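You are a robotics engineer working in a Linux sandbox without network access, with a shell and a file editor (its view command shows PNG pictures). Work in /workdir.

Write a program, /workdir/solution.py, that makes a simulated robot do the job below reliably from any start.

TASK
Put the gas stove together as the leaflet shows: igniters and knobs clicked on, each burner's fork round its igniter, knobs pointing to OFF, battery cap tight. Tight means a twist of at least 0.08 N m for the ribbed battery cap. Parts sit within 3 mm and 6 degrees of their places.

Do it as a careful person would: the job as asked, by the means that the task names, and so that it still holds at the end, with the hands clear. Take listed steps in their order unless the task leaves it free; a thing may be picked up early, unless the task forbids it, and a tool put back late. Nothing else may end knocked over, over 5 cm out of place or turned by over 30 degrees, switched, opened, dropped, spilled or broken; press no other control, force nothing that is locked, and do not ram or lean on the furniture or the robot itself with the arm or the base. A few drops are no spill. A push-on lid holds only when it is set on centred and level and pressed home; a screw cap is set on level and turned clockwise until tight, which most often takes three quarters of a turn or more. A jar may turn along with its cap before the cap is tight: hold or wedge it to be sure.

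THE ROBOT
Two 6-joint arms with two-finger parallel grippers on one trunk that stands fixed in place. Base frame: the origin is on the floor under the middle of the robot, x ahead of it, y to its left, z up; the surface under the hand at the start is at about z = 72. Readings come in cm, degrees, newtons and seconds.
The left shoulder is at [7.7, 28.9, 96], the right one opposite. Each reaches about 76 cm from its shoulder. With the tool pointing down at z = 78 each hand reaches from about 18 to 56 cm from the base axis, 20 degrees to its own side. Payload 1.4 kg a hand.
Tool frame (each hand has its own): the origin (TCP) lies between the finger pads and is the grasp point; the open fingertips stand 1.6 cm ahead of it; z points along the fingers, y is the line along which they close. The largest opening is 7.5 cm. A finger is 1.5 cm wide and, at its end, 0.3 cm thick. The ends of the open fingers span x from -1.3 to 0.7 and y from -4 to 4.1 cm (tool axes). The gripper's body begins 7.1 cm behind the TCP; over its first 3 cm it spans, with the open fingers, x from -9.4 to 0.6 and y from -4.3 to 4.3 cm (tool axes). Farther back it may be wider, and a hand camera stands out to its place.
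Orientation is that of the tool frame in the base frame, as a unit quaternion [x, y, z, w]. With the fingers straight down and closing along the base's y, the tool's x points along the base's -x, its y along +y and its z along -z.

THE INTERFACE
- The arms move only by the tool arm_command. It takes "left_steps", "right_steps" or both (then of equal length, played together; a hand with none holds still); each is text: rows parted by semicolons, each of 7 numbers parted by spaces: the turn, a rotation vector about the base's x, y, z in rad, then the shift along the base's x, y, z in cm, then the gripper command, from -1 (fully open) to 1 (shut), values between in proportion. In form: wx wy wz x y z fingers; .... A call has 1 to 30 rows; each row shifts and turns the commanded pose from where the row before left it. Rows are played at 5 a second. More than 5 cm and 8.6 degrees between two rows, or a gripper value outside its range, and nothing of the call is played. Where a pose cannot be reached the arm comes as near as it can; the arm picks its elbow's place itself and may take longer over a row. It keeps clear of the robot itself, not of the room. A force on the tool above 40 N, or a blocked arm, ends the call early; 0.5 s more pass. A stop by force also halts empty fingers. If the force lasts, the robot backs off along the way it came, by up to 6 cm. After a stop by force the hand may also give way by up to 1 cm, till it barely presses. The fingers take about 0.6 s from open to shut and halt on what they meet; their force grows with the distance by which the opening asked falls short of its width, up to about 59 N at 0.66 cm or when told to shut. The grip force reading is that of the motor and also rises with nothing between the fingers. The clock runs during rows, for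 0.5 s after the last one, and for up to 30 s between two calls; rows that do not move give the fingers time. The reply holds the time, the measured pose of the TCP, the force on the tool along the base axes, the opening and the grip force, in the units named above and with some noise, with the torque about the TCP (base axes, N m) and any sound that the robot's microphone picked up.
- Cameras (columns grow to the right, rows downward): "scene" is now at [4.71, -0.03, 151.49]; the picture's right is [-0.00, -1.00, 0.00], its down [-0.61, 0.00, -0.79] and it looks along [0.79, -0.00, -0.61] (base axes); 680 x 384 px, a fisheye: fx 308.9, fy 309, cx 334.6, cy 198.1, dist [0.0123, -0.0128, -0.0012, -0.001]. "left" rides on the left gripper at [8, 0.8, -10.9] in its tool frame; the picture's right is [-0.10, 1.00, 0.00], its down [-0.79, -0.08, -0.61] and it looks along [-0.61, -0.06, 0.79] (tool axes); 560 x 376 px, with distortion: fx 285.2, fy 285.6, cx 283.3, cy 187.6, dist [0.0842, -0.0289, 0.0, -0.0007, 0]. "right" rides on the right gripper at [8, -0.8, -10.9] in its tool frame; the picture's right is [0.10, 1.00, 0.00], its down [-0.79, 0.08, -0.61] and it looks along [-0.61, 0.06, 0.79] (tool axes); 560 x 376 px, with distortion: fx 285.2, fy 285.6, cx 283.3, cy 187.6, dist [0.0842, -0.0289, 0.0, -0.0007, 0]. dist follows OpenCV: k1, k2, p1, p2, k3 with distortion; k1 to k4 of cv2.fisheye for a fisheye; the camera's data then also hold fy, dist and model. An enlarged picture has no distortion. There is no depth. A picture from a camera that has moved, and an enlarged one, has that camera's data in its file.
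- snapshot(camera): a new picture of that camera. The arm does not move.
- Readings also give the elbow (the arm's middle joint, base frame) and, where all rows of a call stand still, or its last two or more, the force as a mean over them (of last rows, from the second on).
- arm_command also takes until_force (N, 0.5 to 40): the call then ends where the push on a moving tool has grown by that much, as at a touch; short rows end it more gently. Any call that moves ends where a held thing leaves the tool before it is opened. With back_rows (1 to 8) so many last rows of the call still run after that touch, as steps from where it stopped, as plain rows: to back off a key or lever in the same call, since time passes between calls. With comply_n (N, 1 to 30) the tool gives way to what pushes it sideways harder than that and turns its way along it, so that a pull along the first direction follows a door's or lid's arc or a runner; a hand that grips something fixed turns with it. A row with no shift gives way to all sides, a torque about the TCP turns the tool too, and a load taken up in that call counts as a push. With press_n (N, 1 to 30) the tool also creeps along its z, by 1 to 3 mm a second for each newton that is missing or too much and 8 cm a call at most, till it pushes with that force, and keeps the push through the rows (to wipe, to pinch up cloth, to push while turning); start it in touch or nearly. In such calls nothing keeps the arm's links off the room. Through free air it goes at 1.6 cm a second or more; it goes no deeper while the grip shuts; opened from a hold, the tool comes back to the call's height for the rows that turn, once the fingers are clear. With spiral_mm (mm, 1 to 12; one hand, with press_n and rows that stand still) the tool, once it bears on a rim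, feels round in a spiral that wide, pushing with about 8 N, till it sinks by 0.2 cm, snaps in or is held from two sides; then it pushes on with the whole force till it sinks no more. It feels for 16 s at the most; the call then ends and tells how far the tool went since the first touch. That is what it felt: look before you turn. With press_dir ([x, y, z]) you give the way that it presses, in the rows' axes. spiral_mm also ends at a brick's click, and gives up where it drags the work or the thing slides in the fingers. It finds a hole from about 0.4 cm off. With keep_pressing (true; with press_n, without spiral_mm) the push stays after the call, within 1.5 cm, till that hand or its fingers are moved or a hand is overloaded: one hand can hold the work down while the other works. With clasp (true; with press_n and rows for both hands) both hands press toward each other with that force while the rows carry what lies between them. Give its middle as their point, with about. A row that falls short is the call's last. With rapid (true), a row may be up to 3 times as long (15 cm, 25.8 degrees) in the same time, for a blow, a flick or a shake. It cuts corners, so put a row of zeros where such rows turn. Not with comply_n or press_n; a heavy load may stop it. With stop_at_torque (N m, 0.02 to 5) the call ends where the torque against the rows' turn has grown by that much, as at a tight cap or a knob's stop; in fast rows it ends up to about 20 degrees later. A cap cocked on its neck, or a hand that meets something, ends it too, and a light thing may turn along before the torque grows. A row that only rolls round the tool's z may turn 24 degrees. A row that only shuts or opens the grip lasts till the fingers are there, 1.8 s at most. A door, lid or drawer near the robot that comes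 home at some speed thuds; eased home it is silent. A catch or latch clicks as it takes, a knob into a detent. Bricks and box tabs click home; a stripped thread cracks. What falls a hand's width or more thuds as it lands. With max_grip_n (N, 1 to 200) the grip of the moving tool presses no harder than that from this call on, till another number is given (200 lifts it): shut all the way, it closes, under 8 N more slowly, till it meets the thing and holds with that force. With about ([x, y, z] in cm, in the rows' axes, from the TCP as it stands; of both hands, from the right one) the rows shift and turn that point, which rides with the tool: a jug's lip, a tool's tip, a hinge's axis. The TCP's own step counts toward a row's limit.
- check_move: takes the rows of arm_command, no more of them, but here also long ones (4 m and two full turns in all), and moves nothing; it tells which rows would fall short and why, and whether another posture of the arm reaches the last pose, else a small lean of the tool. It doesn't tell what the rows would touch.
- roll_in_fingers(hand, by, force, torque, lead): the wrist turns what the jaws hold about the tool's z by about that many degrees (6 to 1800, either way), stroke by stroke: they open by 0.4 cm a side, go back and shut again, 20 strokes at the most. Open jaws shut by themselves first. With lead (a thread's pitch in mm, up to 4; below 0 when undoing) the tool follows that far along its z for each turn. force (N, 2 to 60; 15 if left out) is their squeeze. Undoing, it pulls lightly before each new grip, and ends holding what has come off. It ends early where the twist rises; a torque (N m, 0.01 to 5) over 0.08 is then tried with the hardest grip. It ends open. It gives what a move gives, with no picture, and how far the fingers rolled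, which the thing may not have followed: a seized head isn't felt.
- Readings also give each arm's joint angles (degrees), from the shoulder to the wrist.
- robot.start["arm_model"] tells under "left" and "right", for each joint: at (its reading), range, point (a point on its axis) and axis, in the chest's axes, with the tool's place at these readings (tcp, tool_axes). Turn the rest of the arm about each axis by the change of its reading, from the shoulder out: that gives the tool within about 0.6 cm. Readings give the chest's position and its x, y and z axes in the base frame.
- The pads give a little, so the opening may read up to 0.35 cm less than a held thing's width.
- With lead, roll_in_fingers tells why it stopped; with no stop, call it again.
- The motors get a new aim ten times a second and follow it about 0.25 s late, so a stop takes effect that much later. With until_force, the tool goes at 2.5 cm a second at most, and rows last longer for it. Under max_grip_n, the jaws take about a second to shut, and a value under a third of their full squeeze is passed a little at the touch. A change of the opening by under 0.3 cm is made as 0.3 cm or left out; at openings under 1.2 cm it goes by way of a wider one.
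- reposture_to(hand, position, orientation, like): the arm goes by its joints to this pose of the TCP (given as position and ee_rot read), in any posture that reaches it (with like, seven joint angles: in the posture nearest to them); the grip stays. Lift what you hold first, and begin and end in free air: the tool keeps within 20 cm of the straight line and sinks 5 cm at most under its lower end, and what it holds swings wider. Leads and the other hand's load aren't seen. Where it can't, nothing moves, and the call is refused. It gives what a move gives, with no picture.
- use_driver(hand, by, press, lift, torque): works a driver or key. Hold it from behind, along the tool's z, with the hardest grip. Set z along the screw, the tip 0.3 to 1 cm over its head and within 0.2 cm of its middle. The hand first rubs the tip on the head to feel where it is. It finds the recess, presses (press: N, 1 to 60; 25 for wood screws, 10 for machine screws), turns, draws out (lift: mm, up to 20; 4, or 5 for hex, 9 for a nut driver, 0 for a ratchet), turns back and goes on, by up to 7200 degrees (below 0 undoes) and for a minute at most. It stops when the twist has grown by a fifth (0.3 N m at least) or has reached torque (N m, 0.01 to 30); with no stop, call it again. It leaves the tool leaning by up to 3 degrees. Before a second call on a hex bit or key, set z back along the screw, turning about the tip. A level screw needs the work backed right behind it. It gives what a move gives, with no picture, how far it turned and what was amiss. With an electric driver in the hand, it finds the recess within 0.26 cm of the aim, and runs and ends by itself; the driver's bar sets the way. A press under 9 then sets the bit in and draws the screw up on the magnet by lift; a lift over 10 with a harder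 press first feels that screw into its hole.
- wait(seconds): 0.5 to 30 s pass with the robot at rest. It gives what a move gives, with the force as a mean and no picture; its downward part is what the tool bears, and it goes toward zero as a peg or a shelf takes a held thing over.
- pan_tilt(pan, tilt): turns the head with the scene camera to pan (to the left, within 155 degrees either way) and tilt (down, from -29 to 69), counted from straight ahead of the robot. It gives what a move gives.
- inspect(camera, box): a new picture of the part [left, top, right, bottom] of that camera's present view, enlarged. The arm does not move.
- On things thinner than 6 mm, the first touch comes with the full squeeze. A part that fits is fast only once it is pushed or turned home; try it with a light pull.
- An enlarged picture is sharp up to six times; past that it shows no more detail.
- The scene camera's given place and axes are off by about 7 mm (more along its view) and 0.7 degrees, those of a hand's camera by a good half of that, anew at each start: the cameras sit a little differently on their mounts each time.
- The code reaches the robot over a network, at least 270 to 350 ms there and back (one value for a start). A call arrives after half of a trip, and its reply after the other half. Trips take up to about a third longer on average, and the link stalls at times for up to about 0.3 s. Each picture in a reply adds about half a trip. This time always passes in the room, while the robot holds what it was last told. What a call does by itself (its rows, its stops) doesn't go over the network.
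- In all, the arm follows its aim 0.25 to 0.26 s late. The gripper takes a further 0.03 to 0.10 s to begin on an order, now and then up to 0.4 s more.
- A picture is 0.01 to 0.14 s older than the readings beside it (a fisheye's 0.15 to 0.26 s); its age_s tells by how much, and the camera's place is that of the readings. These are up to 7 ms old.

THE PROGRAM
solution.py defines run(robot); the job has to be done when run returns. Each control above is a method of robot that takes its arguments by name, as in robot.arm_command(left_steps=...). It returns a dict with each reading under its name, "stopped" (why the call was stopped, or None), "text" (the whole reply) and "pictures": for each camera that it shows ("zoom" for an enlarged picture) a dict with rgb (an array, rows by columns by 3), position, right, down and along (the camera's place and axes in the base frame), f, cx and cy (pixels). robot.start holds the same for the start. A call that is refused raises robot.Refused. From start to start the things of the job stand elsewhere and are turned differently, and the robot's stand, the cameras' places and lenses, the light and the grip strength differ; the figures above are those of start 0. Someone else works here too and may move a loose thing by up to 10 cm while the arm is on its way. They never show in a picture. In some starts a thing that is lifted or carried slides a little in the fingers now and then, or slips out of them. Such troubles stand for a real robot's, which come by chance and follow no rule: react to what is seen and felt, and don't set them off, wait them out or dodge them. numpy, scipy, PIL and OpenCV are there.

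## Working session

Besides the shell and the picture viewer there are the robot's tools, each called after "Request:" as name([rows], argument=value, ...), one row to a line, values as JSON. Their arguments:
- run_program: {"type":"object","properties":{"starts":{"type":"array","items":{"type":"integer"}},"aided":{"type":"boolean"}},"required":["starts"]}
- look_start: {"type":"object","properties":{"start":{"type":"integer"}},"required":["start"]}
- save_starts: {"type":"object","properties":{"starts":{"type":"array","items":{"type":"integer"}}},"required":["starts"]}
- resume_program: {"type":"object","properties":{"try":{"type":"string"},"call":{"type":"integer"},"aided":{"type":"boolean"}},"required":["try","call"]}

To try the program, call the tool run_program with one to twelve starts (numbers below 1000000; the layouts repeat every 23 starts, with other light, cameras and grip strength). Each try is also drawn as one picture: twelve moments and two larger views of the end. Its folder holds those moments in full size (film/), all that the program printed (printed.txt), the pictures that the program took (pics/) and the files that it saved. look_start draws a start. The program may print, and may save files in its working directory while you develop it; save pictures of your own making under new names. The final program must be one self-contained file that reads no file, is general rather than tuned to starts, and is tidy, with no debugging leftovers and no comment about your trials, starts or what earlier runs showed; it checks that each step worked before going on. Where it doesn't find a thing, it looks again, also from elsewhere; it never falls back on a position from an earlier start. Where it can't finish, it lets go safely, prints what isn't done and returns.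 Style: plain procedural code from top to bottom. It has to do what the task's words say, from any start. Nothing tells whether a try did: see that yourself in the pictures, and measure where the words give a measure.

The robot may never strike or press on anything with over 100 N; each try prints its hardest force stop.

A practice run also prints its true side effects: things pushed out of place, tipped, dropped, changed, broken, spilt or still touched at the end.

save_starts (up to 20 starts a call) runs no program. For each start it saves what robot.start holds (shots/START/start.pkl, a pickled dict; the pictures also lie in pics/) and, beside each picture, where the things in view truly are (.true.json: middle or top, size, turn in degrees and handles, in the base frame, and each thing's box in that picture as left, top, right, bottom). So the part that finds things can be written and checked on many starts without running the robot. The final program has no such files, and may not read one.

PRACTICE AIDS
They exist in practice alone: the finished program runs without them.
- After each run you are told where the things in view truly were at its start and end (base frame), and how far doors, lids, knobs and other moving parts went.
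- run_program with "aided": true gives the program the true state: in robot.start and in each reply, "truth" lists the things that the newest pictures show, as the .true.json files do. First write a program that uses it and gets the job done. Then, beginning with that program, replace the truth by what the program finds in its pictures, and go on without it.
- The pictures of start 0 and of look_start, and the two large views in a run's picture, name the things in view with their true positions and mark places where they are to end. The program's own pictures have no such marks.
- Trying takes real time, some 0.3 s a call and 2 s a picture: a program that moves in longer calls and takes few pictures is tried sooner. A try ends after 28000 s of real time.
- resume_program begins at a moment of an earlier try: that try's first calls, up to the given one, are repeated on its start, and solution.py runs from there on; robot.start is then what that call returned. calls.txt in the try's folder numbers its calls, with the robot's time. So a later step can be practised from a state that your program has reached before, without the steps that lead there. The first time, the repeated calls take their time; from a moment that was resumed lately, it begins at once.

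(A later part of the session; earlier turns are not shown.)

```bash
cd /workdir && for s in 0 1; do echo "#### $s"; awk -F'[| ]' '$2>38 && $1<2' runs/023_start$s/notes.txt | grep -v ' stove 0\.' | cut -c3-150; done
```

```text
#### 0
40 thing igniter 0.97 [0.19,-0.05,-0.86,0.11,-0.86,-0.05] 0.97
42 thing igniter 0.94 [-0.06,0.06,-2.54,0.18,-0.18,-0.13] 0.84
44 down [-0.87,-0.26,1.97,-0.15,-0.09,-0.41] [-1.5,-2.2,2.1]
46 gripped 0.92 [0.48,-0.45,2.08,-0.46,-0.04,-0.3] gap -0.51
49 held 0.87 [0.63,0.23,-0.44,-0.05,0.02,0.01]
49 held 0.85 [0.68,0.5,-0.47,-0.06,0.02,0.03]
54    aimed off [0.24,0.01,1.88] turn [0.71,-0.86,0.14] F [1.,1.,0.] w 0.92 
57    entered off [-0.05,0.29,0.97] turn [0.73,-0.11,0.31] F [-8.,-4.,6.] w 0.92 TRUE-EST z -4.07 tilt 0
63    aimed off [0.24,-0.01,1.91] turn [0.06,-0.52,-0.2] F [-0.,-0.,-1.] w 0.92 
66    entered off [-0.05,0.,0.11] turn [0.02,0.5,-0.15] F [-1.,-0.,4.] w 0.92 TRUE-EST z -3.21 tilt 0
67 HEARD heard: snap
68    pushed 16 off [0.09,-0.03,0.17] turn [-0.01,0.15,-0.15] F [1.,0.,2.] w 0.92 TRUE-EST z -3.27 tilt 0
73 seated igniter 0.82 [0.67,0.35,-0.,-0.01,0.01,-0.]
73    truth TRUE-EST z -3.10 tilt 0
73 ==  3 mixer tube 1 t 246
73 plan mixer tube False 40.69 right 40.00
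75 thing mixer tube 0.93 [-0.11,0.15,-6.7,0.04,-0.94,-0.15] 0.46
77 thing mixer tube 0.81 [-0.29,0.3,1.85,0.02,0.02,-0.02] 0.44
78 down [0.27,0.14,-1.85,-0.2,-0.13,-0.57] [-0.5,-0.6,2.3]
80 gripped 1.70 [-0.92,-0.09,-1.63,-0.66,0.,-0.34] gap -0.68
83 held 0.78 [-1.04,-1.3,0.86,0.09,0.01,-0.06]
83 held 0.83 [-0.29,0.08,0.1,0.11,0.03,-0.13]
87    aimed off [0.15,0.02,2.61] turn [0.5,-0.55,0.35] F [-6.,-3.,-1.] w 1.70 
90    entered off [-0.07,0.05,0.6] turn [0.5,0.2,0.38] F [-4.,-1.,1.] w 1.70 TRUE-EST z 0.00 tilt 1
92    lowered off [0.04,0.12,0.37] turn [0.58,0.09,0.4] F [2.,0.,9.] w 1.70 TRUE-EST z 0.13 tilt 1
97 seated mixer tube 0.72 [-0.29,-1.24,-0.08,0.05,0.05,-0.01]
97    truth TRUE-EST z 0.00 tilt 0
97 ==  5 drip ring 1 t 304
97 plan drip ring False 36.48 right 52.00
99 thing drip ring 0.93 [0.04,0.28,0.,0.44,-0.07,0.11] 0.14
101 thing drip ring 0.90 [0.03,0.03,-0.04,-0.02,0.01,0.04] 0.19
104 down [0.6,0.03,-1.56,-0.27,-0.39,0.28] [3.4,-3.,0.]
106 gripped 0.75 [0.84,1.02,-1.35,-0.14,-0.01,0.5] gap 0.90
110 held 0.90 [1.73,0.03,0.44,-0.06,-0.02,-0.03]
110 held 0.91 [1.77,-0.12,0.58,-0.04,-0.03,-0.06]
112    aimed off [0.12,0.08,1.63] turn [-0.03,-0.21,-0.13] F [1.,1.,2.] w 0.71 
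115    entered off [-0.23,0.02,0.35] turn [0.09,0.74,-0.47] F [-2.,0.,5.] w 0.75 TRUE-EST z -0.15 tilt 2
120 seated drip ring 0.87 [-0.09,-0.02,-0.,-0.08,-0.05,-0.03]
120    truth TRUE-EST z 0.00 tilt 0
120 ==  7 small burner head 1 t 372
120 plan small burner head False 60.19 right 40.00
122 thing small burner head 0.84 [0.19,-0.04,-0.46,0.17,0.22,-0.05] -0.06
124 thing small burner head 0.81 [-0.13,0.28,-0.02,0.04,-0.01,-0.02] -0.07
126 down [0.27,-0.63,-0.16,0.06,-0.04,-0.08] [-3.5,-0.9,9.3]
128 gripped 4.42 [0.19,0.82,-0.,0.06,0.03,-0.05] gap -0.07
131 held 0.84 [-0.27,0.15,0.02,0.08,0.01,-0.02]
131 held 0.81 [-0.28,0.16,0.01,0.05,0.02,0.02]
137    aimed off [0.04,0.02,2.41] turn [-0.5,-0.37,-0.29] F [-2.,-1.,-1.] w 4.42 
140    entered off [-0.29,0.03,0.96] turn [-0.68,0.64,-0.4] F [2.,1.,2.] w 4.42 TRUE-EST z -0.02 tilt 1
142    lowered off [-0.19,0.07,0.02] turn [-0.6,0.33,-0.4] F [-2.,-2.,6.] w 4.42 TRUE-EST z 0.02 tilt 0
147 seated small burner head 0.77 [-0.02,-0.15,-0.47,-0.01,-0.04,0.01]
147    truth TRUE-EST z 0.04 tilt 0
147 ==  9 small flame ring 1 t 453
147 plan small flame ring False 45.63 right 45.00
149 thing small flame ring 0.89 [-0.07,0.16,-1.5,0.05,-0.08,-0.17] -0.14
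151 thing small flame ring 0.80 [-0.05,0.11,-3.58,0.03,0.03,-0.] -0.15
152 down [0.11,-0.5,3.59,-0.04,-0.06,-0.21] [-5.,-2.4,12.3]
154 gripped 4.32 [2.57,1.01,2.51,0.12,0.,-0.12] gap -0.22
157 held 0.28 [-0.57,2.56,0.58,0.11,-0.03,-0.09]
157 held 0.91 [-0.04,-0.32,0.06,0.3,0.02,0.45]
160    aimed off [0.2,-0.04,1.36] turn [0.41,-1.06,0.21] F [0.,1.,0.] w 4.28 
163    entered off [-0.17,0.11,0.06] turn [0.39,0.05,0.26] F [-1.,-1.,4.] w 4.28 TRUE-EST z 0.03 tilt 0
168 seated small flame ring 0.91 [-0.15,0.01,-0.17,-0.12,-0.07,0.05]
168    truth TRUE-EST z 0.09 tilt 0
168 ==  11 small burner cap 1 t 527
168 plan small burner cap False 72.98 right 45.00
170 thing small burner cap 0.72 [-0.14,0.12,-0.14,0.15,-0.41,0.11] 0.12
172 thing small burner cap 0.72 [0.19,0.35,-0.36,-0.09,-0.1,-0.02] 0.10
175 down [-1.69,-0.94,0.44,0.,-0.02,-0.21] [-4.,-0.4,12.2]
177 gripped 4.56 [0.26,2.41,0.28,0.04,-0.29,-0.04] gap -0.21
180 held 0.85 [-0.21,-2.72,0.23,-0.18,0.02,0.]
180 held 0.87 [-0.21,-2.49,0.23,-0.08,0.01,-0.16]
184    aimed off [0.16,0.02,1.64] turn [-1.15,-3.26,-1.08] F [2.,1.,0.] w 4.56 
187    entered off [-0.06,-0.12,0.72] turn [-1.03,-2.68,-1.18] F [-4.,-2.,5.] w 4.56 TRUE-EST z -0.13 tilt 2
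192 seated small burner cap 0.77 [0.63,0.23,-0.,-0.23,-0.08,0.08]
192    truth TRUE-EST z -0.01 tilt 0
192 ==  13 bezel 1 t 605
192 plan bezel False 16.13 right 15.00
194 thing bezel 0.87 [-0.04,0.03,-0.37,-0.15,-0.01,-0.03] -0.03
196 thing bezel 0.88 [0.01,0.05,1.18,0.02,-0.04,-0.06] -0.09
199 down [-0.06,-0.35,-1.27,-0.02,0.02,0.02] [-4.1,-2.9,10.7]
201 gripped 4.45 [-0.5,0.18,-1.17,0.03,-0.07,-0.01] gap 0.02
204 held 0.86 [0.01,0.07,-0.,0.08,-0.,0.]
204 held 0.86 [0.01,0.06,-0.,0.01,0.01,0.11]
215    aimed off [-0.17,-0.11,0.29] turn [0.64,-0.25,-0.24] F [-2.,-2.,-0.] w 4.45 
218    entered off [-0.17,0.03,0.22] turn [0.47,-0.15,-0.14] F [-0.,-1.,5.] w 4.45 TRUE-EST z -0.22 tilt 1
223 seated bezel 0.82 [-0.22,-0.07,0.,-0.04,-0.04,0.09]
223    truth TRUE-EST z -0.00 tilt 0
223 ==  16 knob 1 t 724
223 plan knob True 48.03 right 30.00
225 thing knob 0.88 [-0.09,-0.09,-2.36,0.45,0.13,0.04] 0.05
227 thing knob 0.72 [-0.14,0.04,0.37,0.01,-0.05,0.02] 0.07
237 down [-0.19,-1.67,-0.81,0.32,-0.06,-0.04] [4.4,0.5,8.3]
239 gripped 3.37 [-0.29,1.78,-0.59,0.25,-0.01,-0.15] gap -0.06
245 ==  fetched t 790
245 plan knob False 30.04 right 20.00
247 thing knob 0.80 [-0.21,-0.09,-2.8,0.03,-0.05,-0.01] 6.19
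249 thing knob 0.75 [-0.09,-0.09,-0.,-0.05,0.16,-0.08] 6.11
250 down [0.55,-0.36,0.35,0.16,0.19,0.18] [-4.1,-2.,5.6]
252 gripped 1.02 [0.48,0.6,0.05,0.23,-0.22,-0.08] gap 0.19
255 held 0.95 [-0.54,0.81,-0.3,0.24,-0.01,-0.03]
255 held 0.95 [-0.54,0.87,-0.35,0.07,0.01,0.22]
265    aimed off [-0.2,0.11,0.95] turn [-0.11,0.05,0.05] F [-1.,-1.,1.] w 1.02 
268    entered off [-0.24,0.09,0.84] turn [-0.11,0.16,0.04] F [-2.,-2.,7.] w 1.02 
270    aimed off [0.08,-0.02,1.23] turn [-0.04,-0.41,-0.09] F [6.,3.,3.] w 1.02 
273    entered off [-0.05,0.08,0.97] turn [-0.12,-0.16,0.04] F [-4.,-3.,6.] w 1.02 
284    aimed off [0.09,0.03,0.98] turn [-0.45,-0.12,-0.01] F [-2.,-1.,0.] w 1.02 
287    entered off [0.02,0.03,0.74] turn [-0.43,0.02,0.03] F [-6.,-4.,6.] w 1.02 
291    aimed off [-0.13,0.02,0.91] turn [-0.2,-0.36,0.1] F [-0.,-1.,0.] w 1.02 
294    entered off [-0.22,0.06,0.19] turn [-0.3,0.11,0.05] F [-2.,-2.,5.] w 1.02 
296    pushed 16 off [-0.13,-0.,0.32] turn [-0.24,-0.02,-0.08] F [-2.,-2.,3.] w 1.02 
297 HEARD heard: snap
298    pushed 20 off [-0.11,-0.01,0.24] turn [-0.34,-0.22,-0.08] F [0.,0.,3.] w 1.02 
303 seated knob 0.81 [-0.45,-0.08,-0.3,-0.01,-0.02,0.01]
303    truth 
303 ==  end t 1008
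#### 1
41 thing igniter 0.96 [-0.13,-0.11,0.24,0.08,-0.28,-0.01] 0.98
43 thing igniter 0.83 [0.06,-0.03,1.32,0.06,0.01,-0.06] 0.92
46 down [0.37,-0.18,-1.53,-0.24,0.05,-0.29] [-1.3,0.3,1.9]
48 gripped 0.92 [-0.58,-0.12,-1.6,-0.37,0.1,-0.15] gap -0.31
51 held 0.85 [-0.33,0.46,0.19,0.01,-0.,0.06]
51 held 0.87 [-0.37,1.07,0.2,-0.03,-0.,0.12]
53    aimed off [0.27,-0.01,1.73] turn [-0.04,-0.81,0.07] F [1.,-1.,2.] w 0.92 
56    entered off [-0.1,0.02,0.13] turn [0.08,0.3,0.22] F [-2.,1.,3.] w 0.92 TRUE-EST z -0.03 tilt 0
58    pushed 16 off [0.06,0.06,0.21] turn [0.13,0.08,0.09] F [0.,-0.,1.] w 0.92 TRUE-EST z -0.11 tilt 0
59 HEARD heard: snap
60    pushed 20 off [0.04,0.13,0.07] turn [0.13,-0.17,0.19] F [-1.,1.,2.] w 0.92 TRUE-EST z -0.07 tilt 0
65 seated igniter 0.93 [0.52,-0.23,-0.01,-0.01,0.01,0.01]
65    truth TRUE-EST z 0.00 tilt 0
65 ==  2 mixer tube -1 t 235
65 plan mixer tube False 36.15 left 35.00
67 thing mixer tube 0.97 [0.,0.18,-6.93,-0.1,-0.27,0.01] 0.60
69 thing mixer tube 0.95 [0.03,0.24,1.49,0.1,0.01,-0.06] 0.53
71 down [0.01,0.02,-1.37,-0.3,0.15,-0.43] [-0.9,0.8,0.6]
73 gripped 1.68 [-0.81,-0.13,-1.11,-0.59,0.1,-0.18] gap -0.48
76 held 0.84 [0.02,1.16,-0.02,0.05,-0.,0.04]
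76 held 0.85 [0.2,1.41,0.23,0.03,-0.,0.07]
78    aimed off [0.01,-0.02,2.07] turn [0.01,0.08,-0.06] F [10.,-2.,-2.] w 1.68 
81    entered off [-0.09,0.,0.76] turn [0.06,0.54,0.04] F [-5.,2.,2.] w 1.68 TRUE-EST z 0.04 tilt 0
83    lowered off [-0.02,0.03,0.1] turn [0.13,0.37,-0.08] F [0.,0.,7.] w 1.68 TRUE-EST z 0.11 tilt 1
88 seated mixer tube 0.82 [-1.51,0.81,-0.02,-0.04,-0.05,-0.03]
88    truth TRUE-EST z 0.00 tilt 0
88 ==  4 drip ring -1 t 293
88 plan drip ring False 37.96 left 52.00
90 thing drip ring 0.90 [-0.31,0.12,0.03,0.48,-0.05,0.32] 0.31
92 thing drip ring 0.91 [0.07,-0.05,0.08,0.05,0.07,0.07] 0.38
95 down [-0.69,0.24,0.97,-0.19,0.17,0.12] [0.3,-1.7,0.7]
97 gripped 0.76 [-0.59,0.41,1.03,-0.13,0.02,0.27] gap 0.74
101 held 0.90 [-2.6,2.09,-3.31,-0.1,0.01,0.08]
101 held 0.90 [-2.61,1.85,-3.55,-0.07,0.01,0.09]
106    aimed off [0.01,-0.04,1.32] turn [0.05,-0.14,-0.07] F [-2.,1.,-1.] w 0.72 
109    entered off [-0.3,0.08,0.42] turn [-0.34,0.69,0.22] F [-4.,-0.,5.] w 0.72 TRUE-EST z -0.22 tilt 2
114 seated drip ring 0.85 [-0.17,0.03,0.,-0.04,-0.08,-0.02]
114    truth TRUE-EST z 0.00 tilt 0
114 ==  6 large burner head -1 t 359
114 plan large burner head False 44.49 left 35.00
116 thing large burner head 0.78 [-0.1,-0.28,0.4,0.22,-0.08,0.04] 0.03
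118 thing large burner head 0.75 [0.08,0.29,0.04,-0.04,-0.02,-0.03] 0.00
119 down [-0.23,-0.3,0.11,-0.05,0.13,-0.03] [-4.5,-1.4,6.4]
121 gripped 5.56 [-0.12,0.31,0.21,0.,-0.14,0.] gap -0.02
124 held 0.77 [-0.01,0.32,-0.67,0.16,0.01,-0.04]
124 held 0.77 [-0.02,0.3,-0.66,0.12,0.01,0.02]
130    aimed off [0.09,0.04,2.35] turn [-0.55,-0.57,0.26] F [-4.,1.,-1.] w 5.56 
133    entered off [-0.3,0.09,0.96] turn [-0.74,0.6,0.44] F [-5.,1.,0.] w 5.56 TRUE-EST z -0.02 tilt 1
135    lowered off [-0.13,0.04,0.03] turn [-0.81,0.49,0.37] F [3.,-0.,5.] w 5.56 TRUE-EST z 0.01 tilt 1
140 seated large burner head 0.81 [0.03,0.03,0.4,-0.08,0.,0.03]
140    truth TRUE-EST z 0.04 tilt 0
140 ==  8 large flame ring -1 t 438
140 plan large flame ring False 41.06 left 40.00
142 thing large flame ring 0.94 [-0.03,0.04,2.05,0.03,0.03,-0.] 0.02
144 thing large flame ring 0.89 [0.04,0.11,0.07,0.,0.01,-0.02] 0.00
146 down [0.39,0.1,0.13,-0.07,0.02,-0.07] [-5.7,0.7,11.7]
148 gripped 5.52 [0.06,0.01,-0.03,-0.01,0.02,0.01] gap -0.09
151 held 0.91 [-0.08,0.21,0.06,0.05,0.,-0.02]
151 held 0.90 [-0.08,0.21,0.06,0.04,0.,-0.]
161    aimed off [0.29,0.02,1.94] turn [0.14,-0.27,0.6] F [-1.,0.,-2.] w 5.48 
164    entered off [-0.23,-0.07,0.1] turn [0.19,1.7,0.55] F [-6.,1.,4.] w 5.48 TRUE-EST z -0.01 tilt 1
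169 seated large flame ring 0.93 [-0.15,0.07,-0.01,0.04,-0.08,-0.01]
169    truth TRUE-EST z 0.09 tilt 0
169 ==  10 large burner cap -1 t 531
169 plan large burner cap False 65.19 left 40.00
171 thing large burner cap 0.76 [-0.37,0.04,0.37,-0.,-0.39,0.2] 0.20
173 thing large burner cap 0.79 [-0.5,-0.16,1.05,-0.06,0.02,0.06] 0.26
174 down [0.78,0.71,-0.84,-0.07,-0.18,-0.2] [-2.5,1.4,10.1]
176 gripped 5.80 [-0.4,-0.84,-0.57,0.06,0.13,-0.05] gap -0.21
179 held 0.63 [-0.04,-1.2,0.03,-0.18,-0.01,0.1]
179 held 0.69 [-0.04,-1.76,0.03,-0.25,-0.02,0.21]
189    aimed off [0.02,-0.04,1.29] turn [0.39,-0.9,0.17] F [-0.,0.,-2.] w 5.80 
192    entered off [-0.21,-0.1,0.07] turn [0.49,-0.07,0.3] F [-7.,2.,3.] w 5.80 TRUE-EST z -0.08 tilt 1
197 seated large burner cap 0.81 [-0.2,0.1,-0.09,0.06,-0.14,-0.06]
197    truth TRUE-EST z -0.01 tilt 0
197 ==  12 bezel -1 t 622
197 plan bezel False 13.11 left 10.00
199 thing bezel 0.83 [-0.06,0.03,-2.15,-0.22,-0.03,0.01] -0.00
201 thing bezel 0.83 [-0.03,0.04,2.26,-0.04,-0.02,-0.] -0.00
202 down [0.08,-0.08,-1.57,0.04,0.07,-0.03] [-2.9,1.6,10.5]
204 gripped 4.44 [-0.23,-0.21,-1.52,0.04,-0.07,-0.01] gap -0.04
207 held 0.85 [-0.12,0.12,0.02,0.08,0.,0.]
207 held 0.85 [-0.11,0.12,0.02,0.05,0.,0.06]
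213    aimed off [0.34,0.01,1.59] turn [0.51,-0.78,-0.1] F [-1.,0.,-0.] w 4.44 
216    entered off [-0.19,0.02,0.19] turn [0.53,0.96,0.09] F [-6.,2.,5.] w 4.40 TRUE-EST z -0.19 tilt 1
221 seated bezel 0.82 [-0.,0.19,0.,-0.,-0.05,0.01]
221    truth TRUE-EST z -0.00 tilt 0
221 ==  15 knob -1 t 708
221 plan knob True 51.93 left 25.00
223 thing knob 0.76 [-0.58,-0.35,-6.15,0.18,-0.32,0.04] 0.06
225 thing knob 0.75 [-0.03,0.14,0.09,-0.01,0.01,0.02] 0.07
226 down [0.27,-0.23,0.36,-0.07,0.03,-0.04] [4.1,0.8,7.3]
228 gripped 3.40 [0.5,0.22,0.28,-0.04,-0.02,0.03] gap -0.04
234 ==  fetched t 764
234 plan knob False 20.48 left 15.00
236 thing knob 0.84 [-0.17,-0.03,4.33,0.08,-0.11,-0.01] 6.19
238 thing knob 0.68 [-0.11,-0.06,0.13,-0.03,-0.18,-0.05] 6.14
239 down [0.11,-0.29,0.29,0.09,0.17,0.12] [-4.3,1.5,5.2]
241 gripped 1.00 [0.27,0.18,0.12,0.16,-0.14,-0.04] gap 0.18
244 held 0.94 [-0.15,1.59,-0.17,0.23,0.01,-0.02]
244 held 0.97 [-0.15,2.1,-0.25,0.09,-0.,0.2]
249    aimed off [0.08,-0.06,1.04] turn [0.5,-0.09,0.01] F [-3.,1.,-1.] w 1.00 
252    entered off [0.04,-0.,1.02] turn [0.43,0.03,0.16] F [-6.,2.,6.] w 1.00 
256    aimed off [0.11,-0.02,1.] turn [0.41,-0.11,0.02] F [-2.,1.,-1.] w 1.00 
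259    entered off [-0.09,0.01,0.12] turn [0.36,0.72,0.13] F [0.,-1.,6.] w 1.00 
261    pushed 16 off [-0.01,0.02,0.19] turn [0.32,0.61,0.13] F [-3.,1.,0.] w 1.00 
262 HEARD heard: snap
263    pushed 20 off [-0.,-0.02,0.07] turn [0.4,0.75,0.14] F [-5.,2.,-0.] w 1.00 
268 seated knob 0.74 [-0.27,-0.76,1.76,-0.03,-0.01,0.01]
268    truth 
268 ==  end t 887
```

```bash
cd /workdir && awk -F'[| ]' '($2>=204 && $2<=218) || ($2>=255 && $2<=294)|| ($2>=180 && $2<=187)' runs/023_start0/notes.txt | cut -c1-150; for s in 0 1 3 7; do echo "#$s"; grep -h -A1 ' lower ' runs/023_start$s/notes.txt | grep -v '^--' | paste - - | awk '{print $1,$3,$4,$5,$6,$8}' | tr '\n' ';' ; done
```

```text
1|180 held 0.85 [-0.21,-2.72,0.23,-0.18,0.02,0.]
1|180 held 0.87 [-0.21,-2.49,0.23,-0.08,0.01,-0.16]
1|181 stove 0.82 [0.1,-0.07,0.01,0.2,-0.03,0.11] [0.28,0.63,0.56,0.19,0.13,0.08]
3|182 pulse [-1.6,1.06,0.] [-1.76,0.9,0.05]
3|183 pulse [-0.09,0.92,0.] [0.35,1.01,0.02]
3|184 pulse [-0.55,0.19,0.] [-0.24,0.2,0.01]
2|184 settled 3 off 0.07 dz -1.14 turn [-0.26,3.45,1.08]
1|184    aimed off [0.16,0.02,1.64] turn [-1.15,-3.26,-1.08] F [2.,1.,0.] w 4.56 
3|185 lower 1.89 1.16 2 64.56
1|186 stove 0.85 [-0.03,0.18,0.23,0.08,0.2,-0.12] [0.3,0.67,0.58,0.21,0.14,0.08]
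1|187    entered off [-0.06,-0.12,0.72] turn [-1.03,-2.68,-1.18] F [-4.,-2.,5.] w 4.56 TRUE-EST z -0.13 tilt 2
1|204 held 0.86 [0.01,0.07,-0.,0.08,-0.,0.]
1|204 held 0.86 [0.01,0.06,-0.,0.01,0.01,0.11]
1|205 stove 0.84 [-0.08,-0.14,0.11,0.05,0.25,-0.] [0.39,0.67,0.45,0.18,0.14,0.18]
4|206 glide right 54.36 [0.3,1.45,0.8,-1.1,0.63,-0.29] [-0.1,-0.11,1.65,-0.89,-0.01,0.09]
3|207 pulse [-0.41,-0.25,0.] [-0.09,-0.35,-0.02]
3|208 pulse [-0.19,-0.15,0.] [0.12,-0.01,0.13]
3|209 pulse [-0.19,-0.14,0.] [-0.16,-0.11,-0.08]
3|210 pulse [-0.,-0.27,0.] [0.,-0.,-0.01]
3|211 pulse [-0.,-0.3,0.] [0.,-0.01,-0.03]
3|212 pulse [-0.,-0.38,0.] [0.08,-0.16,-0.04]
3|213 pulse [-0.,-0.43,0.] [-0.,0.01,0.03]
3|214 pulse [-0.,-0.34,0.] [0.,-0.,-0.01]
3|215 pulse [-0.,-0.37,0.] [-0.,0.,0.01]
2|215 settled 8 off 0.12 dz 0.41 turn [-0.69,-0.08,0.24]
1|215    aimed off [-0.17,-0.11,0.29] turn [0.64,-0.25,-0.24] F [-2.,-2.,-0.] w 4.45 
3|216 lower 0.33 0.21 2 54.33
1|217 stove 0.87 [0.01,-0.02,-0.,0.08,0.11,-0.15] [0.35,0.67,0.42,0.17,0.11,0.16]
1|218    entered off [-0.17,0.03,0.22] turn [0.47,-0.15,-0.14] F [-0.,-1.,5.] w 4.45 TRUE-EST z -0.22 tilt 1
1|255 held 0.95 [-0.54,0.81,-0.3,0.24,-0.01,-0.03]
1|255 held 0.95 [-0.54,0.87,-0.35,0.07,0.01,0.22]
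1|256 stove 0.93 [-0.16,-0.31,-0.01,0.09,0.03,-0.03] [0.37,0.63,0.47,0.21,0.14,0.16]
4|257 glide right 54.61 [0.04,-1.45,0.8,-1.1,0.8,0.51] [0.,0.37,0.36,0.17,-0.26,0.11]
3|258 pulse [-0.47,0.3,0.] [-0.,-0.01,-0.08]
3|259 pulse [-0.54,0.37,0.] [0.05,0.12,0.02]
3|260 pulse [-0.52,0.37,0.] [-0.,-0.,-0.01]
3|261 pulse [-0.53,0.34,0.] [0.05,0.12,0.02]
3|262 pulse [-0.55,0.34,0.] [-0.04,0.17,0.02]
3|263 pulse [-0.53,0.34,0.] [-0.01,-0.02,-0.04]
3|264 pulse [-0.57,0.24,0.] [0.,0.,0.01]
3|265 pulse [-0.56,0.26,0.] [-0.02,0.02,0.02]
2|265 settled 8 off 0.26 dz -0.15 turn [0.12,0.01,-0.05]
1|265    aimed off [-0.2,0.11,0.95] turn [-0.11,0.05,0.05] F [-1.,-1.,1.] w 1.02 
3|266 lower 0.90 0.20 2 54.51
1|267 stove 0.95 [-0.17,-0.14,0.06,0.06,0.03,-0.16] [0.41,0.64,0.52,0.22,0.16,0.15]
1|268    entered off [-0.24,0.09,0.84] turn [-0.11,0.16,0.04] F [-2.,-2.,7.] w 1.02 
4|269 glide right 53.99 [-0.05,-1.45,-0.8,1.1,-0.03,-0.08] [-0.06,0.43,0.55,0.33,0.03,-0.01]
4|270 glide right 54.73 [-0.08,-0.09,0.8,-1.1,-0.41,-0.06] [-0.,0.33,0.08,0.06,0.08,0.07]
2|270 settled 0 off 0.05 dz -0.43 turn [-0.15,0.38,0.09]
1|270    aimed off [0.08,-0.02,1.23] turn [-0.04,-0.41,-0.09] F [6.,3.,3.] w 1.02 
3|271 lower 1.18 0.28 2 54.65
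1|272 stove 0.96 [-0.16,-0.12,0.01,0.09,0.,-0.18] [0.41,0.64,0.51,0.21,0.15,0.15]
1|273    entered off [-0.05,0.08,0.97] turn [-0.12,-0.16,0.04] F [-4.,-3.,6.] w 1.02 
4|274 glide right 54.31 [-0.05,-1.45,-0.8,1.1,-0.03,-0.08] [0.02,0.34,0.62,-0.07,0.16,0.06]
4|275 glide right 54.61 [-0.13,0.67,0.8,-1.1,-0.78,-0.09] [-0.03,0.29,0.73,-0.24,-0.08,0.06]
3|276 pulse [-0.38,0.,0.] [0.06,0.12,-0.03]
3|277 pulse [-0.44,0.2,0.] [-0.07,0.16,-0.09]
3|278 pulse [-0.44,0.21,0.] [0.01,0.02,0.11]
3|279 pulse [-0.39,0.21,0.] [-0.1,0.05,-0.01]
3|280 pulse [-0.39,0.17,0.] [0.05,0.12,0.02]
3|281 pulse [-0.37,0.17,0.] [0.05,0.11,0.01]
3|282 pulse [-0.41,0.14,0.] [-0.,-0.01,-0.03]
3|283 pulse [-0.39,0.,0.] [-0.,-0.,-0.]
3|284 pulse [-0.41,0.,0.] [0.,0.01,0.01]
2|284 settled 8 off 0.17 dz -0.17 turn [0.34,0.31,0.01]
1|284    aimed off [0.09,0.03,0.98] turn [-0.45,-0.12,-0.01] F [-2.,-1.,0.] w 1.02 
3|285 lower 0.93 0.23 2 54.57
1|286 stove 0.96 [-0.17,-0.12,0.07,0.05,0.04,-0.16] [0.4,0.63,0.52,0.22,0.15,0.15]
1|287    entered off [0.02,0.03,0.74] turn [-0.43,0.02,0.03] F [-6.,-4.,6.] w 1.02 
4|288 glide right 54.10 [-0.05,-1.45,-0.8,1.1,-0.03,-0.08] [-0.03,0.51,0.78,-0.06,0.11,0.04]
4|289 glide right 54.48 [-0.25,-1.45,0.8,-1.1,-0.8,-0.1] [-0.08,0.41,0.37,-0.43,0.12,-0.01]
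3|290 pulse [0.12,-0.31,0.] [0.21,0.18,-0.02]
3|291 pulse [0.1,-0.17,0.] [-0.05,-0.11,-0.06]
2|291 settled 2 off 0.03 dz -0.11 turn [0.01,0.41,-0.1]
1|291    aimed off [-0.13,0.02,0.91] turn [-0.2,-0.36,0.1] F [-0.,-1.,0.] w 1.02 
3|292 lower 0.86 0.70 2 54.43
1|293 stove 0.94 [-0.19,-0.19,0.1,0.05,0.04,-0.15] [0.42,0.66,0.53,0.22,0.16,0.15]
1|294    entered off [-0.22,0.06,0.19] turn [-0.3,0.11,0.05] F [-2.,-2.,5.] w 1.02 
#0
3|44 0.88 1.29 1.00 46.20 down;3|55 1.66 1.08 2 61.71 stove;3|64 1.69 1.69 2 61.79 stove;3|78 0.48 1.05 1.00 43.96 down;3|88 1.41 2.08 2 64.75 stove;3|113 1.28 1.59 2 57.17 stove;3|126 1.09 0.61 1.50 51.40 down;3|138 1.11 1.51 2 64.84 stove;3|152 0.92 0.57 1.50 40.81 down;3|161 1.61 1.45 2 64.70 stove;3|175 1.02 0.66 1.50 31.55 down;3|185 1.89 1.16 2 64.56 stove;3|199 0.94 0.36 1.50 37.12 down;3|216 0.33 0.21 2 54.33 stove;3|237 0.75 0.22 1.50 62.35 down;3|242 0.97 0.40 1.50 50.89 glide;3|250 1.08 0.35 1.50 50.97 down;3|266 0.90 0.20 2 54.51 stove;3|271 1.18 0.28 2 54.65 stove;3|285 0.93 0.23 2 54.57 stove;3|292 0.86 0.70 2 54.43 stove;#1
3|46 0.70 1.00 1.00 39.55 down;3|54 1.51 1.68 2 58.14 stove;3|71 0.72 1.15 1.00 35.66 down;3|79 0.87 1.39 2 61.59 stove;3|107 0.97 1.19 2 54.42 stove;3|119 1.39 0.87 1.50 50.46 down;3|131 1.05 1.52 2 61.98 stove;3|146 1.13 0.65 1.50 39.58 down;3|162 2.19 2.01 2 61.89 stove;3|174 1.04 0.70 1.50 29.92 down;3|190 1.54 1.39 2 61.70 stove;3|202 1.04 0.52 1.50 31.54 down;3|214 1.63 1.53 2 50.99 stove;3|226 1.02 0.51 1.50 58.47 down;3|231 0.90 0.31 1.50 47.75 glide;3|239 1.21 0.53 1.50 47.89 down;3|250 0.99 0.17 2 51.34 stove;3|257 0.95 0.86 2 51.07 stove;#3
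3|45 0.58 0.98 1.00 38.64 down;3|56 1.25 0.62 2 53.79 stove;3|67 1.11 1.07 2 53.76 stove;3|83 0.45 0.80 1.00 36.64 down;3|92 1.69 2.08 2 57.23 stove;#7
3|43 0.63 1.20 1.00 42.74 down;3|56 2.02 2.18 2 57.39 stove;3|73 0.97 1.44 1.00 38.68 down;3|82 0.65 1.08 2 60.12 stove;3|114 1.79 2.54 2 52.61 stove;3|127 1.45 0.83 1.50 55.91 down;3|142 1.71 2.05 2 60.42 stove;3|156 1.13 0.48 1.50 45.04 down;3|167 1.60 1.33 2 60.72 stove;3|179 0.95 0.44 1.50 31.02 down;3|188 1.60 1.34 2 60.52 stove;
```

```bash
cd /workdir && for s in 3 7; do echo "#### $s"; awk -F'[| ]' '$2>38 && $1<2' runs/023_start$s/notes.txt | grep -v ' stove 0\.' | cut -c3-150; done | head -125; cd dev; python show.py 23_start3 4 340 103 105 113 114:r; cp /tmp/m.png /tmp/m1.png; python show.py 23_start7 4 340 93 95 104 105 106 107 108 109 110 111 112 113 114 115 116 117 118 119 120 121; python - <<'E'
import cv2,numpy as np
a,b=cv2.imread('/tmp/m1.png'),cv2.imread('/tmp/m.png');w=max(a.shape[1],b.shape[1])
cv2.imwrite('/tmp/m.png',np.vstack([cv2.copyMakeBorder(x,0,0,0,w-x.shape[1],0) for x in (a,b)]))
E
```

```text
#### 3
41 thing igniter 0.96 [0.02,-0.16,0.56,0.07,0.74,-0.01] 0.96
43 thing igniter 0.96 [0.01,-0.16,0.09,-0.01,0.06,-0.07] 0.89
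45 down [0.11,1.04,-0.08,-0.23,0.04,-0.4] [-1.7,0.9,1.5]
47 gripped 0.92 [-0.28,-1.37,0.02,-0.5,0.02,-0.41] gap -0.50
50 held 0.89 [0.03,0.11,-0.01,-0.01,0.,-0.04]
50 held 0.64 [5.32,-0.98,-1.13,0.07,-0.22,-0.17]
55    aimed off [0.22,0.,1.47] turn [-0.62,-0.8,0.24] F [-4.,1.,-2.] w 0.93 
58    entered off [-0.06,-0.16,0.94] turn [-0.33,-0.04,0.1] F [-1.,1.,5.] w 0.93 TRUE-EST z -4.04 tilt 0
66    aimed off [0.17,0.02,1.33] turn [-0.31,-0.59,0.31] F [4.,-2.,0.] w 0.93 
69    entered off [-0.11,0.02,0.19] turn [0.06,0.26,0.22] F [-5.,1.,5.] w 0.93 TRUE-EST z -3.29 tilt 0
71    pushed 16 off [-0.03,-0.02,0.53] turn [0.04,0.09,0.24] F [-4.,2.,0.] w 0.93 TRUE-EST z -3.63 tilt 0
72 HEARD heard: snap
73    pushed 20 off [-0.13,0.01,0.29] turn [0.01,0.2,0.24] F [-8.,2.,0.] w 0.93 TRUE-EST z -3.39 tilt 0
78 seated igniter 0.91 [0.25,-0.05,0.,-0.02,0.,0.04]
78    truth TRUE-EST z -3.10 tilt 0
78 ==  2 mixer tube -1 t 270
78 plan mixer tube False 28.00 left 25.00
80 thing mixer tube 0.94 [0.09,0.18,4.29,-0.11,0.65,-0.06] 0.51
82 thing mixer tube 0.92 [0.23,0.39,-1.86,0.08,0.21,-0.03] 0.48
83 down [0.13,-0.27,1.69,-0.24,-0.03,-0.35] [-1.6,0.3,2.6]
85 gripped 1.69 [0.97,-0.03,1.45,-0.49,0.04,-0.3] gap -0.47
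88 held 0.98 [-0.07,0.52,0.04,-0.,-0.01,-0.]
88 held 0.99 [-0.06,0.57,0.05,-0.,-0.01,-0.01]
91    aimed off [0.34,0.03,2.89] turn [-0.42,-0.95,0.24] F [-1.,0.,-1.] w 1.69 
94    entered off [-0.01,-0.01,0.8] turn [-0.11,0.39,0.19] F [0.,-0.,2.] w 1.69 TRUE-EST z 0.00 tilt 1
96    lowered off [0.04,-0.02,0.25] turn [-0.2,0.31,0.17] F [1.,-0.,8.] w 1.69 TRUE-EST z 0.15 tilt 1
101 seated mixer tube 0.92 [-1.42,0.44,-0.02,-0.03,-0.05,-0.06]
101    truth TRUE-EST z 0.00 tilt 0
101 ==  4 drip ring -1 t 328
101 plan drip ring False 40.98 left 52.00
103 thing drip ring 0.89 [-0.14,-0.23,-0.04,0.35,-0.1,0.51] 0.52
105 thing drip ring 0.92 [-0.01,-0.03,0.37,0.08,-0.04,0.17] 0.69
108 down [-0.62,0.02,1.23,-0.16,0.27,0.09] [-0.8,-0.9,1.]
110 gripped 0.77 [-0.55,0.83,1.16,0.03,-0.13,0.35] gap 0.65
114 held 0.31 [2.64,0.66,-0.65,0.03,-0.19,0.09]
114 held 0.37 [8.44,6.98,-6.48,0.14,-0.57,0.]
114 SETBACK the drip ring is not seen in the fingers
121 held 0.33 [3.06,0.8,-0.86,0.02,-0.03,-0.05]
121 held 0.37 [8.08,7.68,-6.29,0.15,-0.59,-0.39]
121 SETBACK the drip ring is not seen in the fingers
128 held 0.38 [2.89,0.34,-0.39,0.,-0.15,0.04]
128 held 0.40 [8.83,7.99,-7.29,0.14,-0.6,-0.14]
128 SETBACK the drip ring is not seen in the fingers
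135 held 0.31 [3.78,-0.22,0.88,0.1,-0.2,0.07]
135 held 0.35 [8.6,8.64,-7.96,0.15,-0.58,-0.11]
135 SETBACK the drip ring is not seen in the fingers
140 ==  end t 449
#### 7
40 thing igniter 0.97 [0.17,-0.12,-0.04,-0.04,0.57,-0.03] 0.97
42 thing igniter 0.94 [0.01,-0.08,-0.91,-0.06,0.1,-0.07] 0.90
43 down [-0.43,0.68,0.97,-0.14,-0.23,-0.57] [-0.4,-1.,2.]
45 gripped 0.93 [0.64,-0.79,0.75,-0.55,0.06,-0.37] gap -0.60
48 held 0.74 [-0.05,0.38,0.02,0.01,0.04,0.06]
48 held 0.83 [-0.02,1.03,0.01,-0.04,0.04,0.13]
55    aimed off [0.45,0.,2.24] turn [-0.29,-1.18,-0.46] F [-1.,-1.,0.] w 0.93 
58    entered off [-0.06,0.01,0.1] turn [-0.54,0.56,-0.44] F [-3.,-1.,4.] w 0.93 TRUE-EST z -3.20 tilt 0
60    pushed 16 off [-0.,-0.11,0.19] turn [-0.62,0.33,-0.6] F [2.,2.,2.] w 0.93 TRUE-EST z -3.29 tilt 0
61 HEARD heard: snap
62    pushed 20 off [0.03,-0.07,0.06] turn [-0.49,0.41,-0.57] F [-6.,-2.,0.] w 0.93 TRUE-EST z -3.16 tilt 0
67 seated igniter 0.86 [0.96,0.37,0.,-0.02,0.01,0.01]
67    truth TRUE-EST z -3.10 tilt 0
67 ==  3 mixer tube 1 t 232
67 plan mixer tube False 36.52 right 35.00
69 thing mixer tube 0.96 [-0.12,0.12,9.,-0.35,0.34,-0.02] 0.58
71 thing mixer tube 0.86 [-0.34,0.27,-3.43,0.19,0.14,-0.18] 0.41
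73 down [0.3,0.41,3.22,-0.33,-0.22,-0.48] [-1.5,0.4,1.4]
75 gripped 1.70 [2.28,-0.17,2.36,-0.68,-0.17,-0.26] gap -0.60
78 held 0.69 [-0.07,1.4,0.06,0.02,0.06,0.01]
78 held 0.69 [0.91,1.6,1.48,0.01,0.07,0.03]
81    aimed off [0.01,-0.05,1.85] turn [0.03,0.41,-0.15] F [-0.,-2.,-1.] w 1.70 
84    entered off [-0.1,-0.03,0.83] turn [0.04,0.92,-0.1] F [-2.,-0.,2.] w 1.70 TRUE-EST z -0.02 tilt 1
86    lowered off [-0.09,-0.01,0.39] turn [0.12,0.75,-0.21] F [3.,0.,9.] w 1.70 TRUE-EST z 0.11 tilt 1
91 seated mixer tube 0.70 [-1.65,-1.05,-0.01,0.01,-0.05,-0.06]
91    truth TRUE-EST z 0.00 tilt 0
91 ==  5 drip ring 1 t 292
91 plan drip ring False 31.81 right 52.00
93 thing drip ring 0.88 [0.35,0.38,0.03,0.03,0.45,-0.03] -0.03
95 thing drip ring 0.90 [-0.03,-0.05,-3.84,0.02,0.09,0.06] 0.03
97 down [0.01,0.22,-0.45,-0.12,-0.29,0.13] [1.4,-1.,-0.3]
99 gripped 0.78 [0.33,0.06,-0.66,-0.1,-0.02,0.34] gap 0.77
103 held 0.29 [1.26,1.26,-0.02,0.27,-0.02,0.02]
103 held 0.91 [16.26,1.1,0.37,0.06,0.07,0.17]
113    aimed off [-0.92,0.89,2.14] turn [1.73,17.03,1.03] F [-3.,-1.,1.] w 0.70 
116    entered off [-1.65,0.64,-0.26] turn [2.18,19.48,0.69] F [-2.,-1.,2.] w 0.75 TRUE-EST z 1.41 tilt 7
121 seated drip ring 0.41 [-1.81,0.56,-0.47,0.01,0.02,-0.42]
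121    truth TRUE-EST z 0.70 tilt 10
121 ==  7 small burner head 1 t 374
121 plan small burner head False 47.91 right 35.00
123 thing small burner head 0.84 [0.08,-0.12,-0.41,-0.03,0.08,-0.08] -0.08
125 thing small burner head 0.80 [0.03,0.3,0.13,0.03,0.14,-0.04] -0.12
127 down [0.25,-0.37,0.15,-0.03,0.03,0.06] [-1.1,-2.4,6.5]
129 gripped 4.40 [0.08,0.51,0.08,0.04,0.04,-0.02] gap 0.05
132 held 0.78 [-0.08,0.3,-0.01,0.19,0.03,-0.03]
132 held 0.81 [-0.09,0.32,-0.01,0.09,0.04,0.11]
141    aimed off [0.31,0.04,3.01] turn [-0.48,-1.28,-0.46] F [1.,-0.,-1.] w 4.40 
144    entered off [-0.37,-0.06,1.03] turn [-0.48,0.75,-0.48] F [2.,2.,2.] w 4.40 TRUE-EST z -0.09 tilt 1
146    lowered off [-0.32,0.07,0.08] turn [-0.5,0.52,-0.46] F [1.,0.,4.] w 4.40 TRUE-EST z -0.04 tilt 0
151 seated small burner head 0.75 [-0.12,-0.19,-0.39,0.06,-0.02,0.01]
151    truth TRUE-EST z 0.04 tilt 0
151 ==  9 small flame ring 1 t 459
151 plan small flame ring False 36.88 right 35.00
153 thing small flame ring 0.95 [0.05,0.12,0.08,-0.11,-0.05,-0.15] -0.14
155 thing small flame ring 0.79 [0.04,0.22,3.07,0.05,-0.03,-0.1] -0.24
156 down [-0.23,-0.47,-3.28,-0.02,0.12,0.09] [-4.8,-0.6,10.1]
158 gripped 4.30 [-1.91,0.59,-2.58,0.05,-0.13,-0.03] gap 0.09
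161 held 0.91 [0.08,0.15,-0.06,0.2,0.04,-0.04]
161 held 0.91 [0.1,0.13,-0.03,0.1,0.05,0.1]
166    aimed off [0.23,-0.01,1.35] turn [-0.47,-0.88,-0.29] F [-2.,-0.,-1.] w 4.30 
169    entered off [-0.12,0.06,0.12] turn [-0.45,0.27,-0.2] F [2.,1.,6.] w 4.30 TRUE-EST z -0.03 tilt 0
174 seated small flame ring 0.90 [-0.15,0.01,0.19,-0.07,-0.,0.11]
174    truth TRUE-EST z 0.09 tilt 0
174 ==  11 small burner cap 1 t 536
174 plan small burner cap False 46.91 right 35.00
176 thing small burner cap 0.89 [-0.03,0.54,-0.23,-0.27,-0.01,-0.2] -0.20
178 thing small burner cap 0.60 [0.16,-0.26,-1.22,0.01,0.01,-0.03] -0.23
179 down [-0.32,-0.04,1.45,-0.06,0.07,-0.04] [-5.1,-2.1,16.9]
181 gripped 4.58 [0.64,0.19,1.35,0.01,-0.11,-0.01] gap -0.02
184 held 0.72 [0.31,-0.47,-0.21,0.03,0.04,-0.01]
184 held 0.69 [0.21,-0.73,-0.14,-0.02,0.05,0.08]
187    aimed off [0.21,-0.02,1.35] turn [0.08,-1.13,-0.29] F [3.,-0.,-1.] w 4.58 
190    entered off [-0.1,0.12,0.07] turn [0.06,0.12,-0.] F [-2.,-0.,4.] w 4.58 TRUE-EST z -0.08 tilt 0
195 seated small burner cap 0.91 [-0.41,0.04,0.03,-0.13,-0.09,0.]
195    truth TRUE-EST z -0.01 tilt 0
195 ==  end t 607
```

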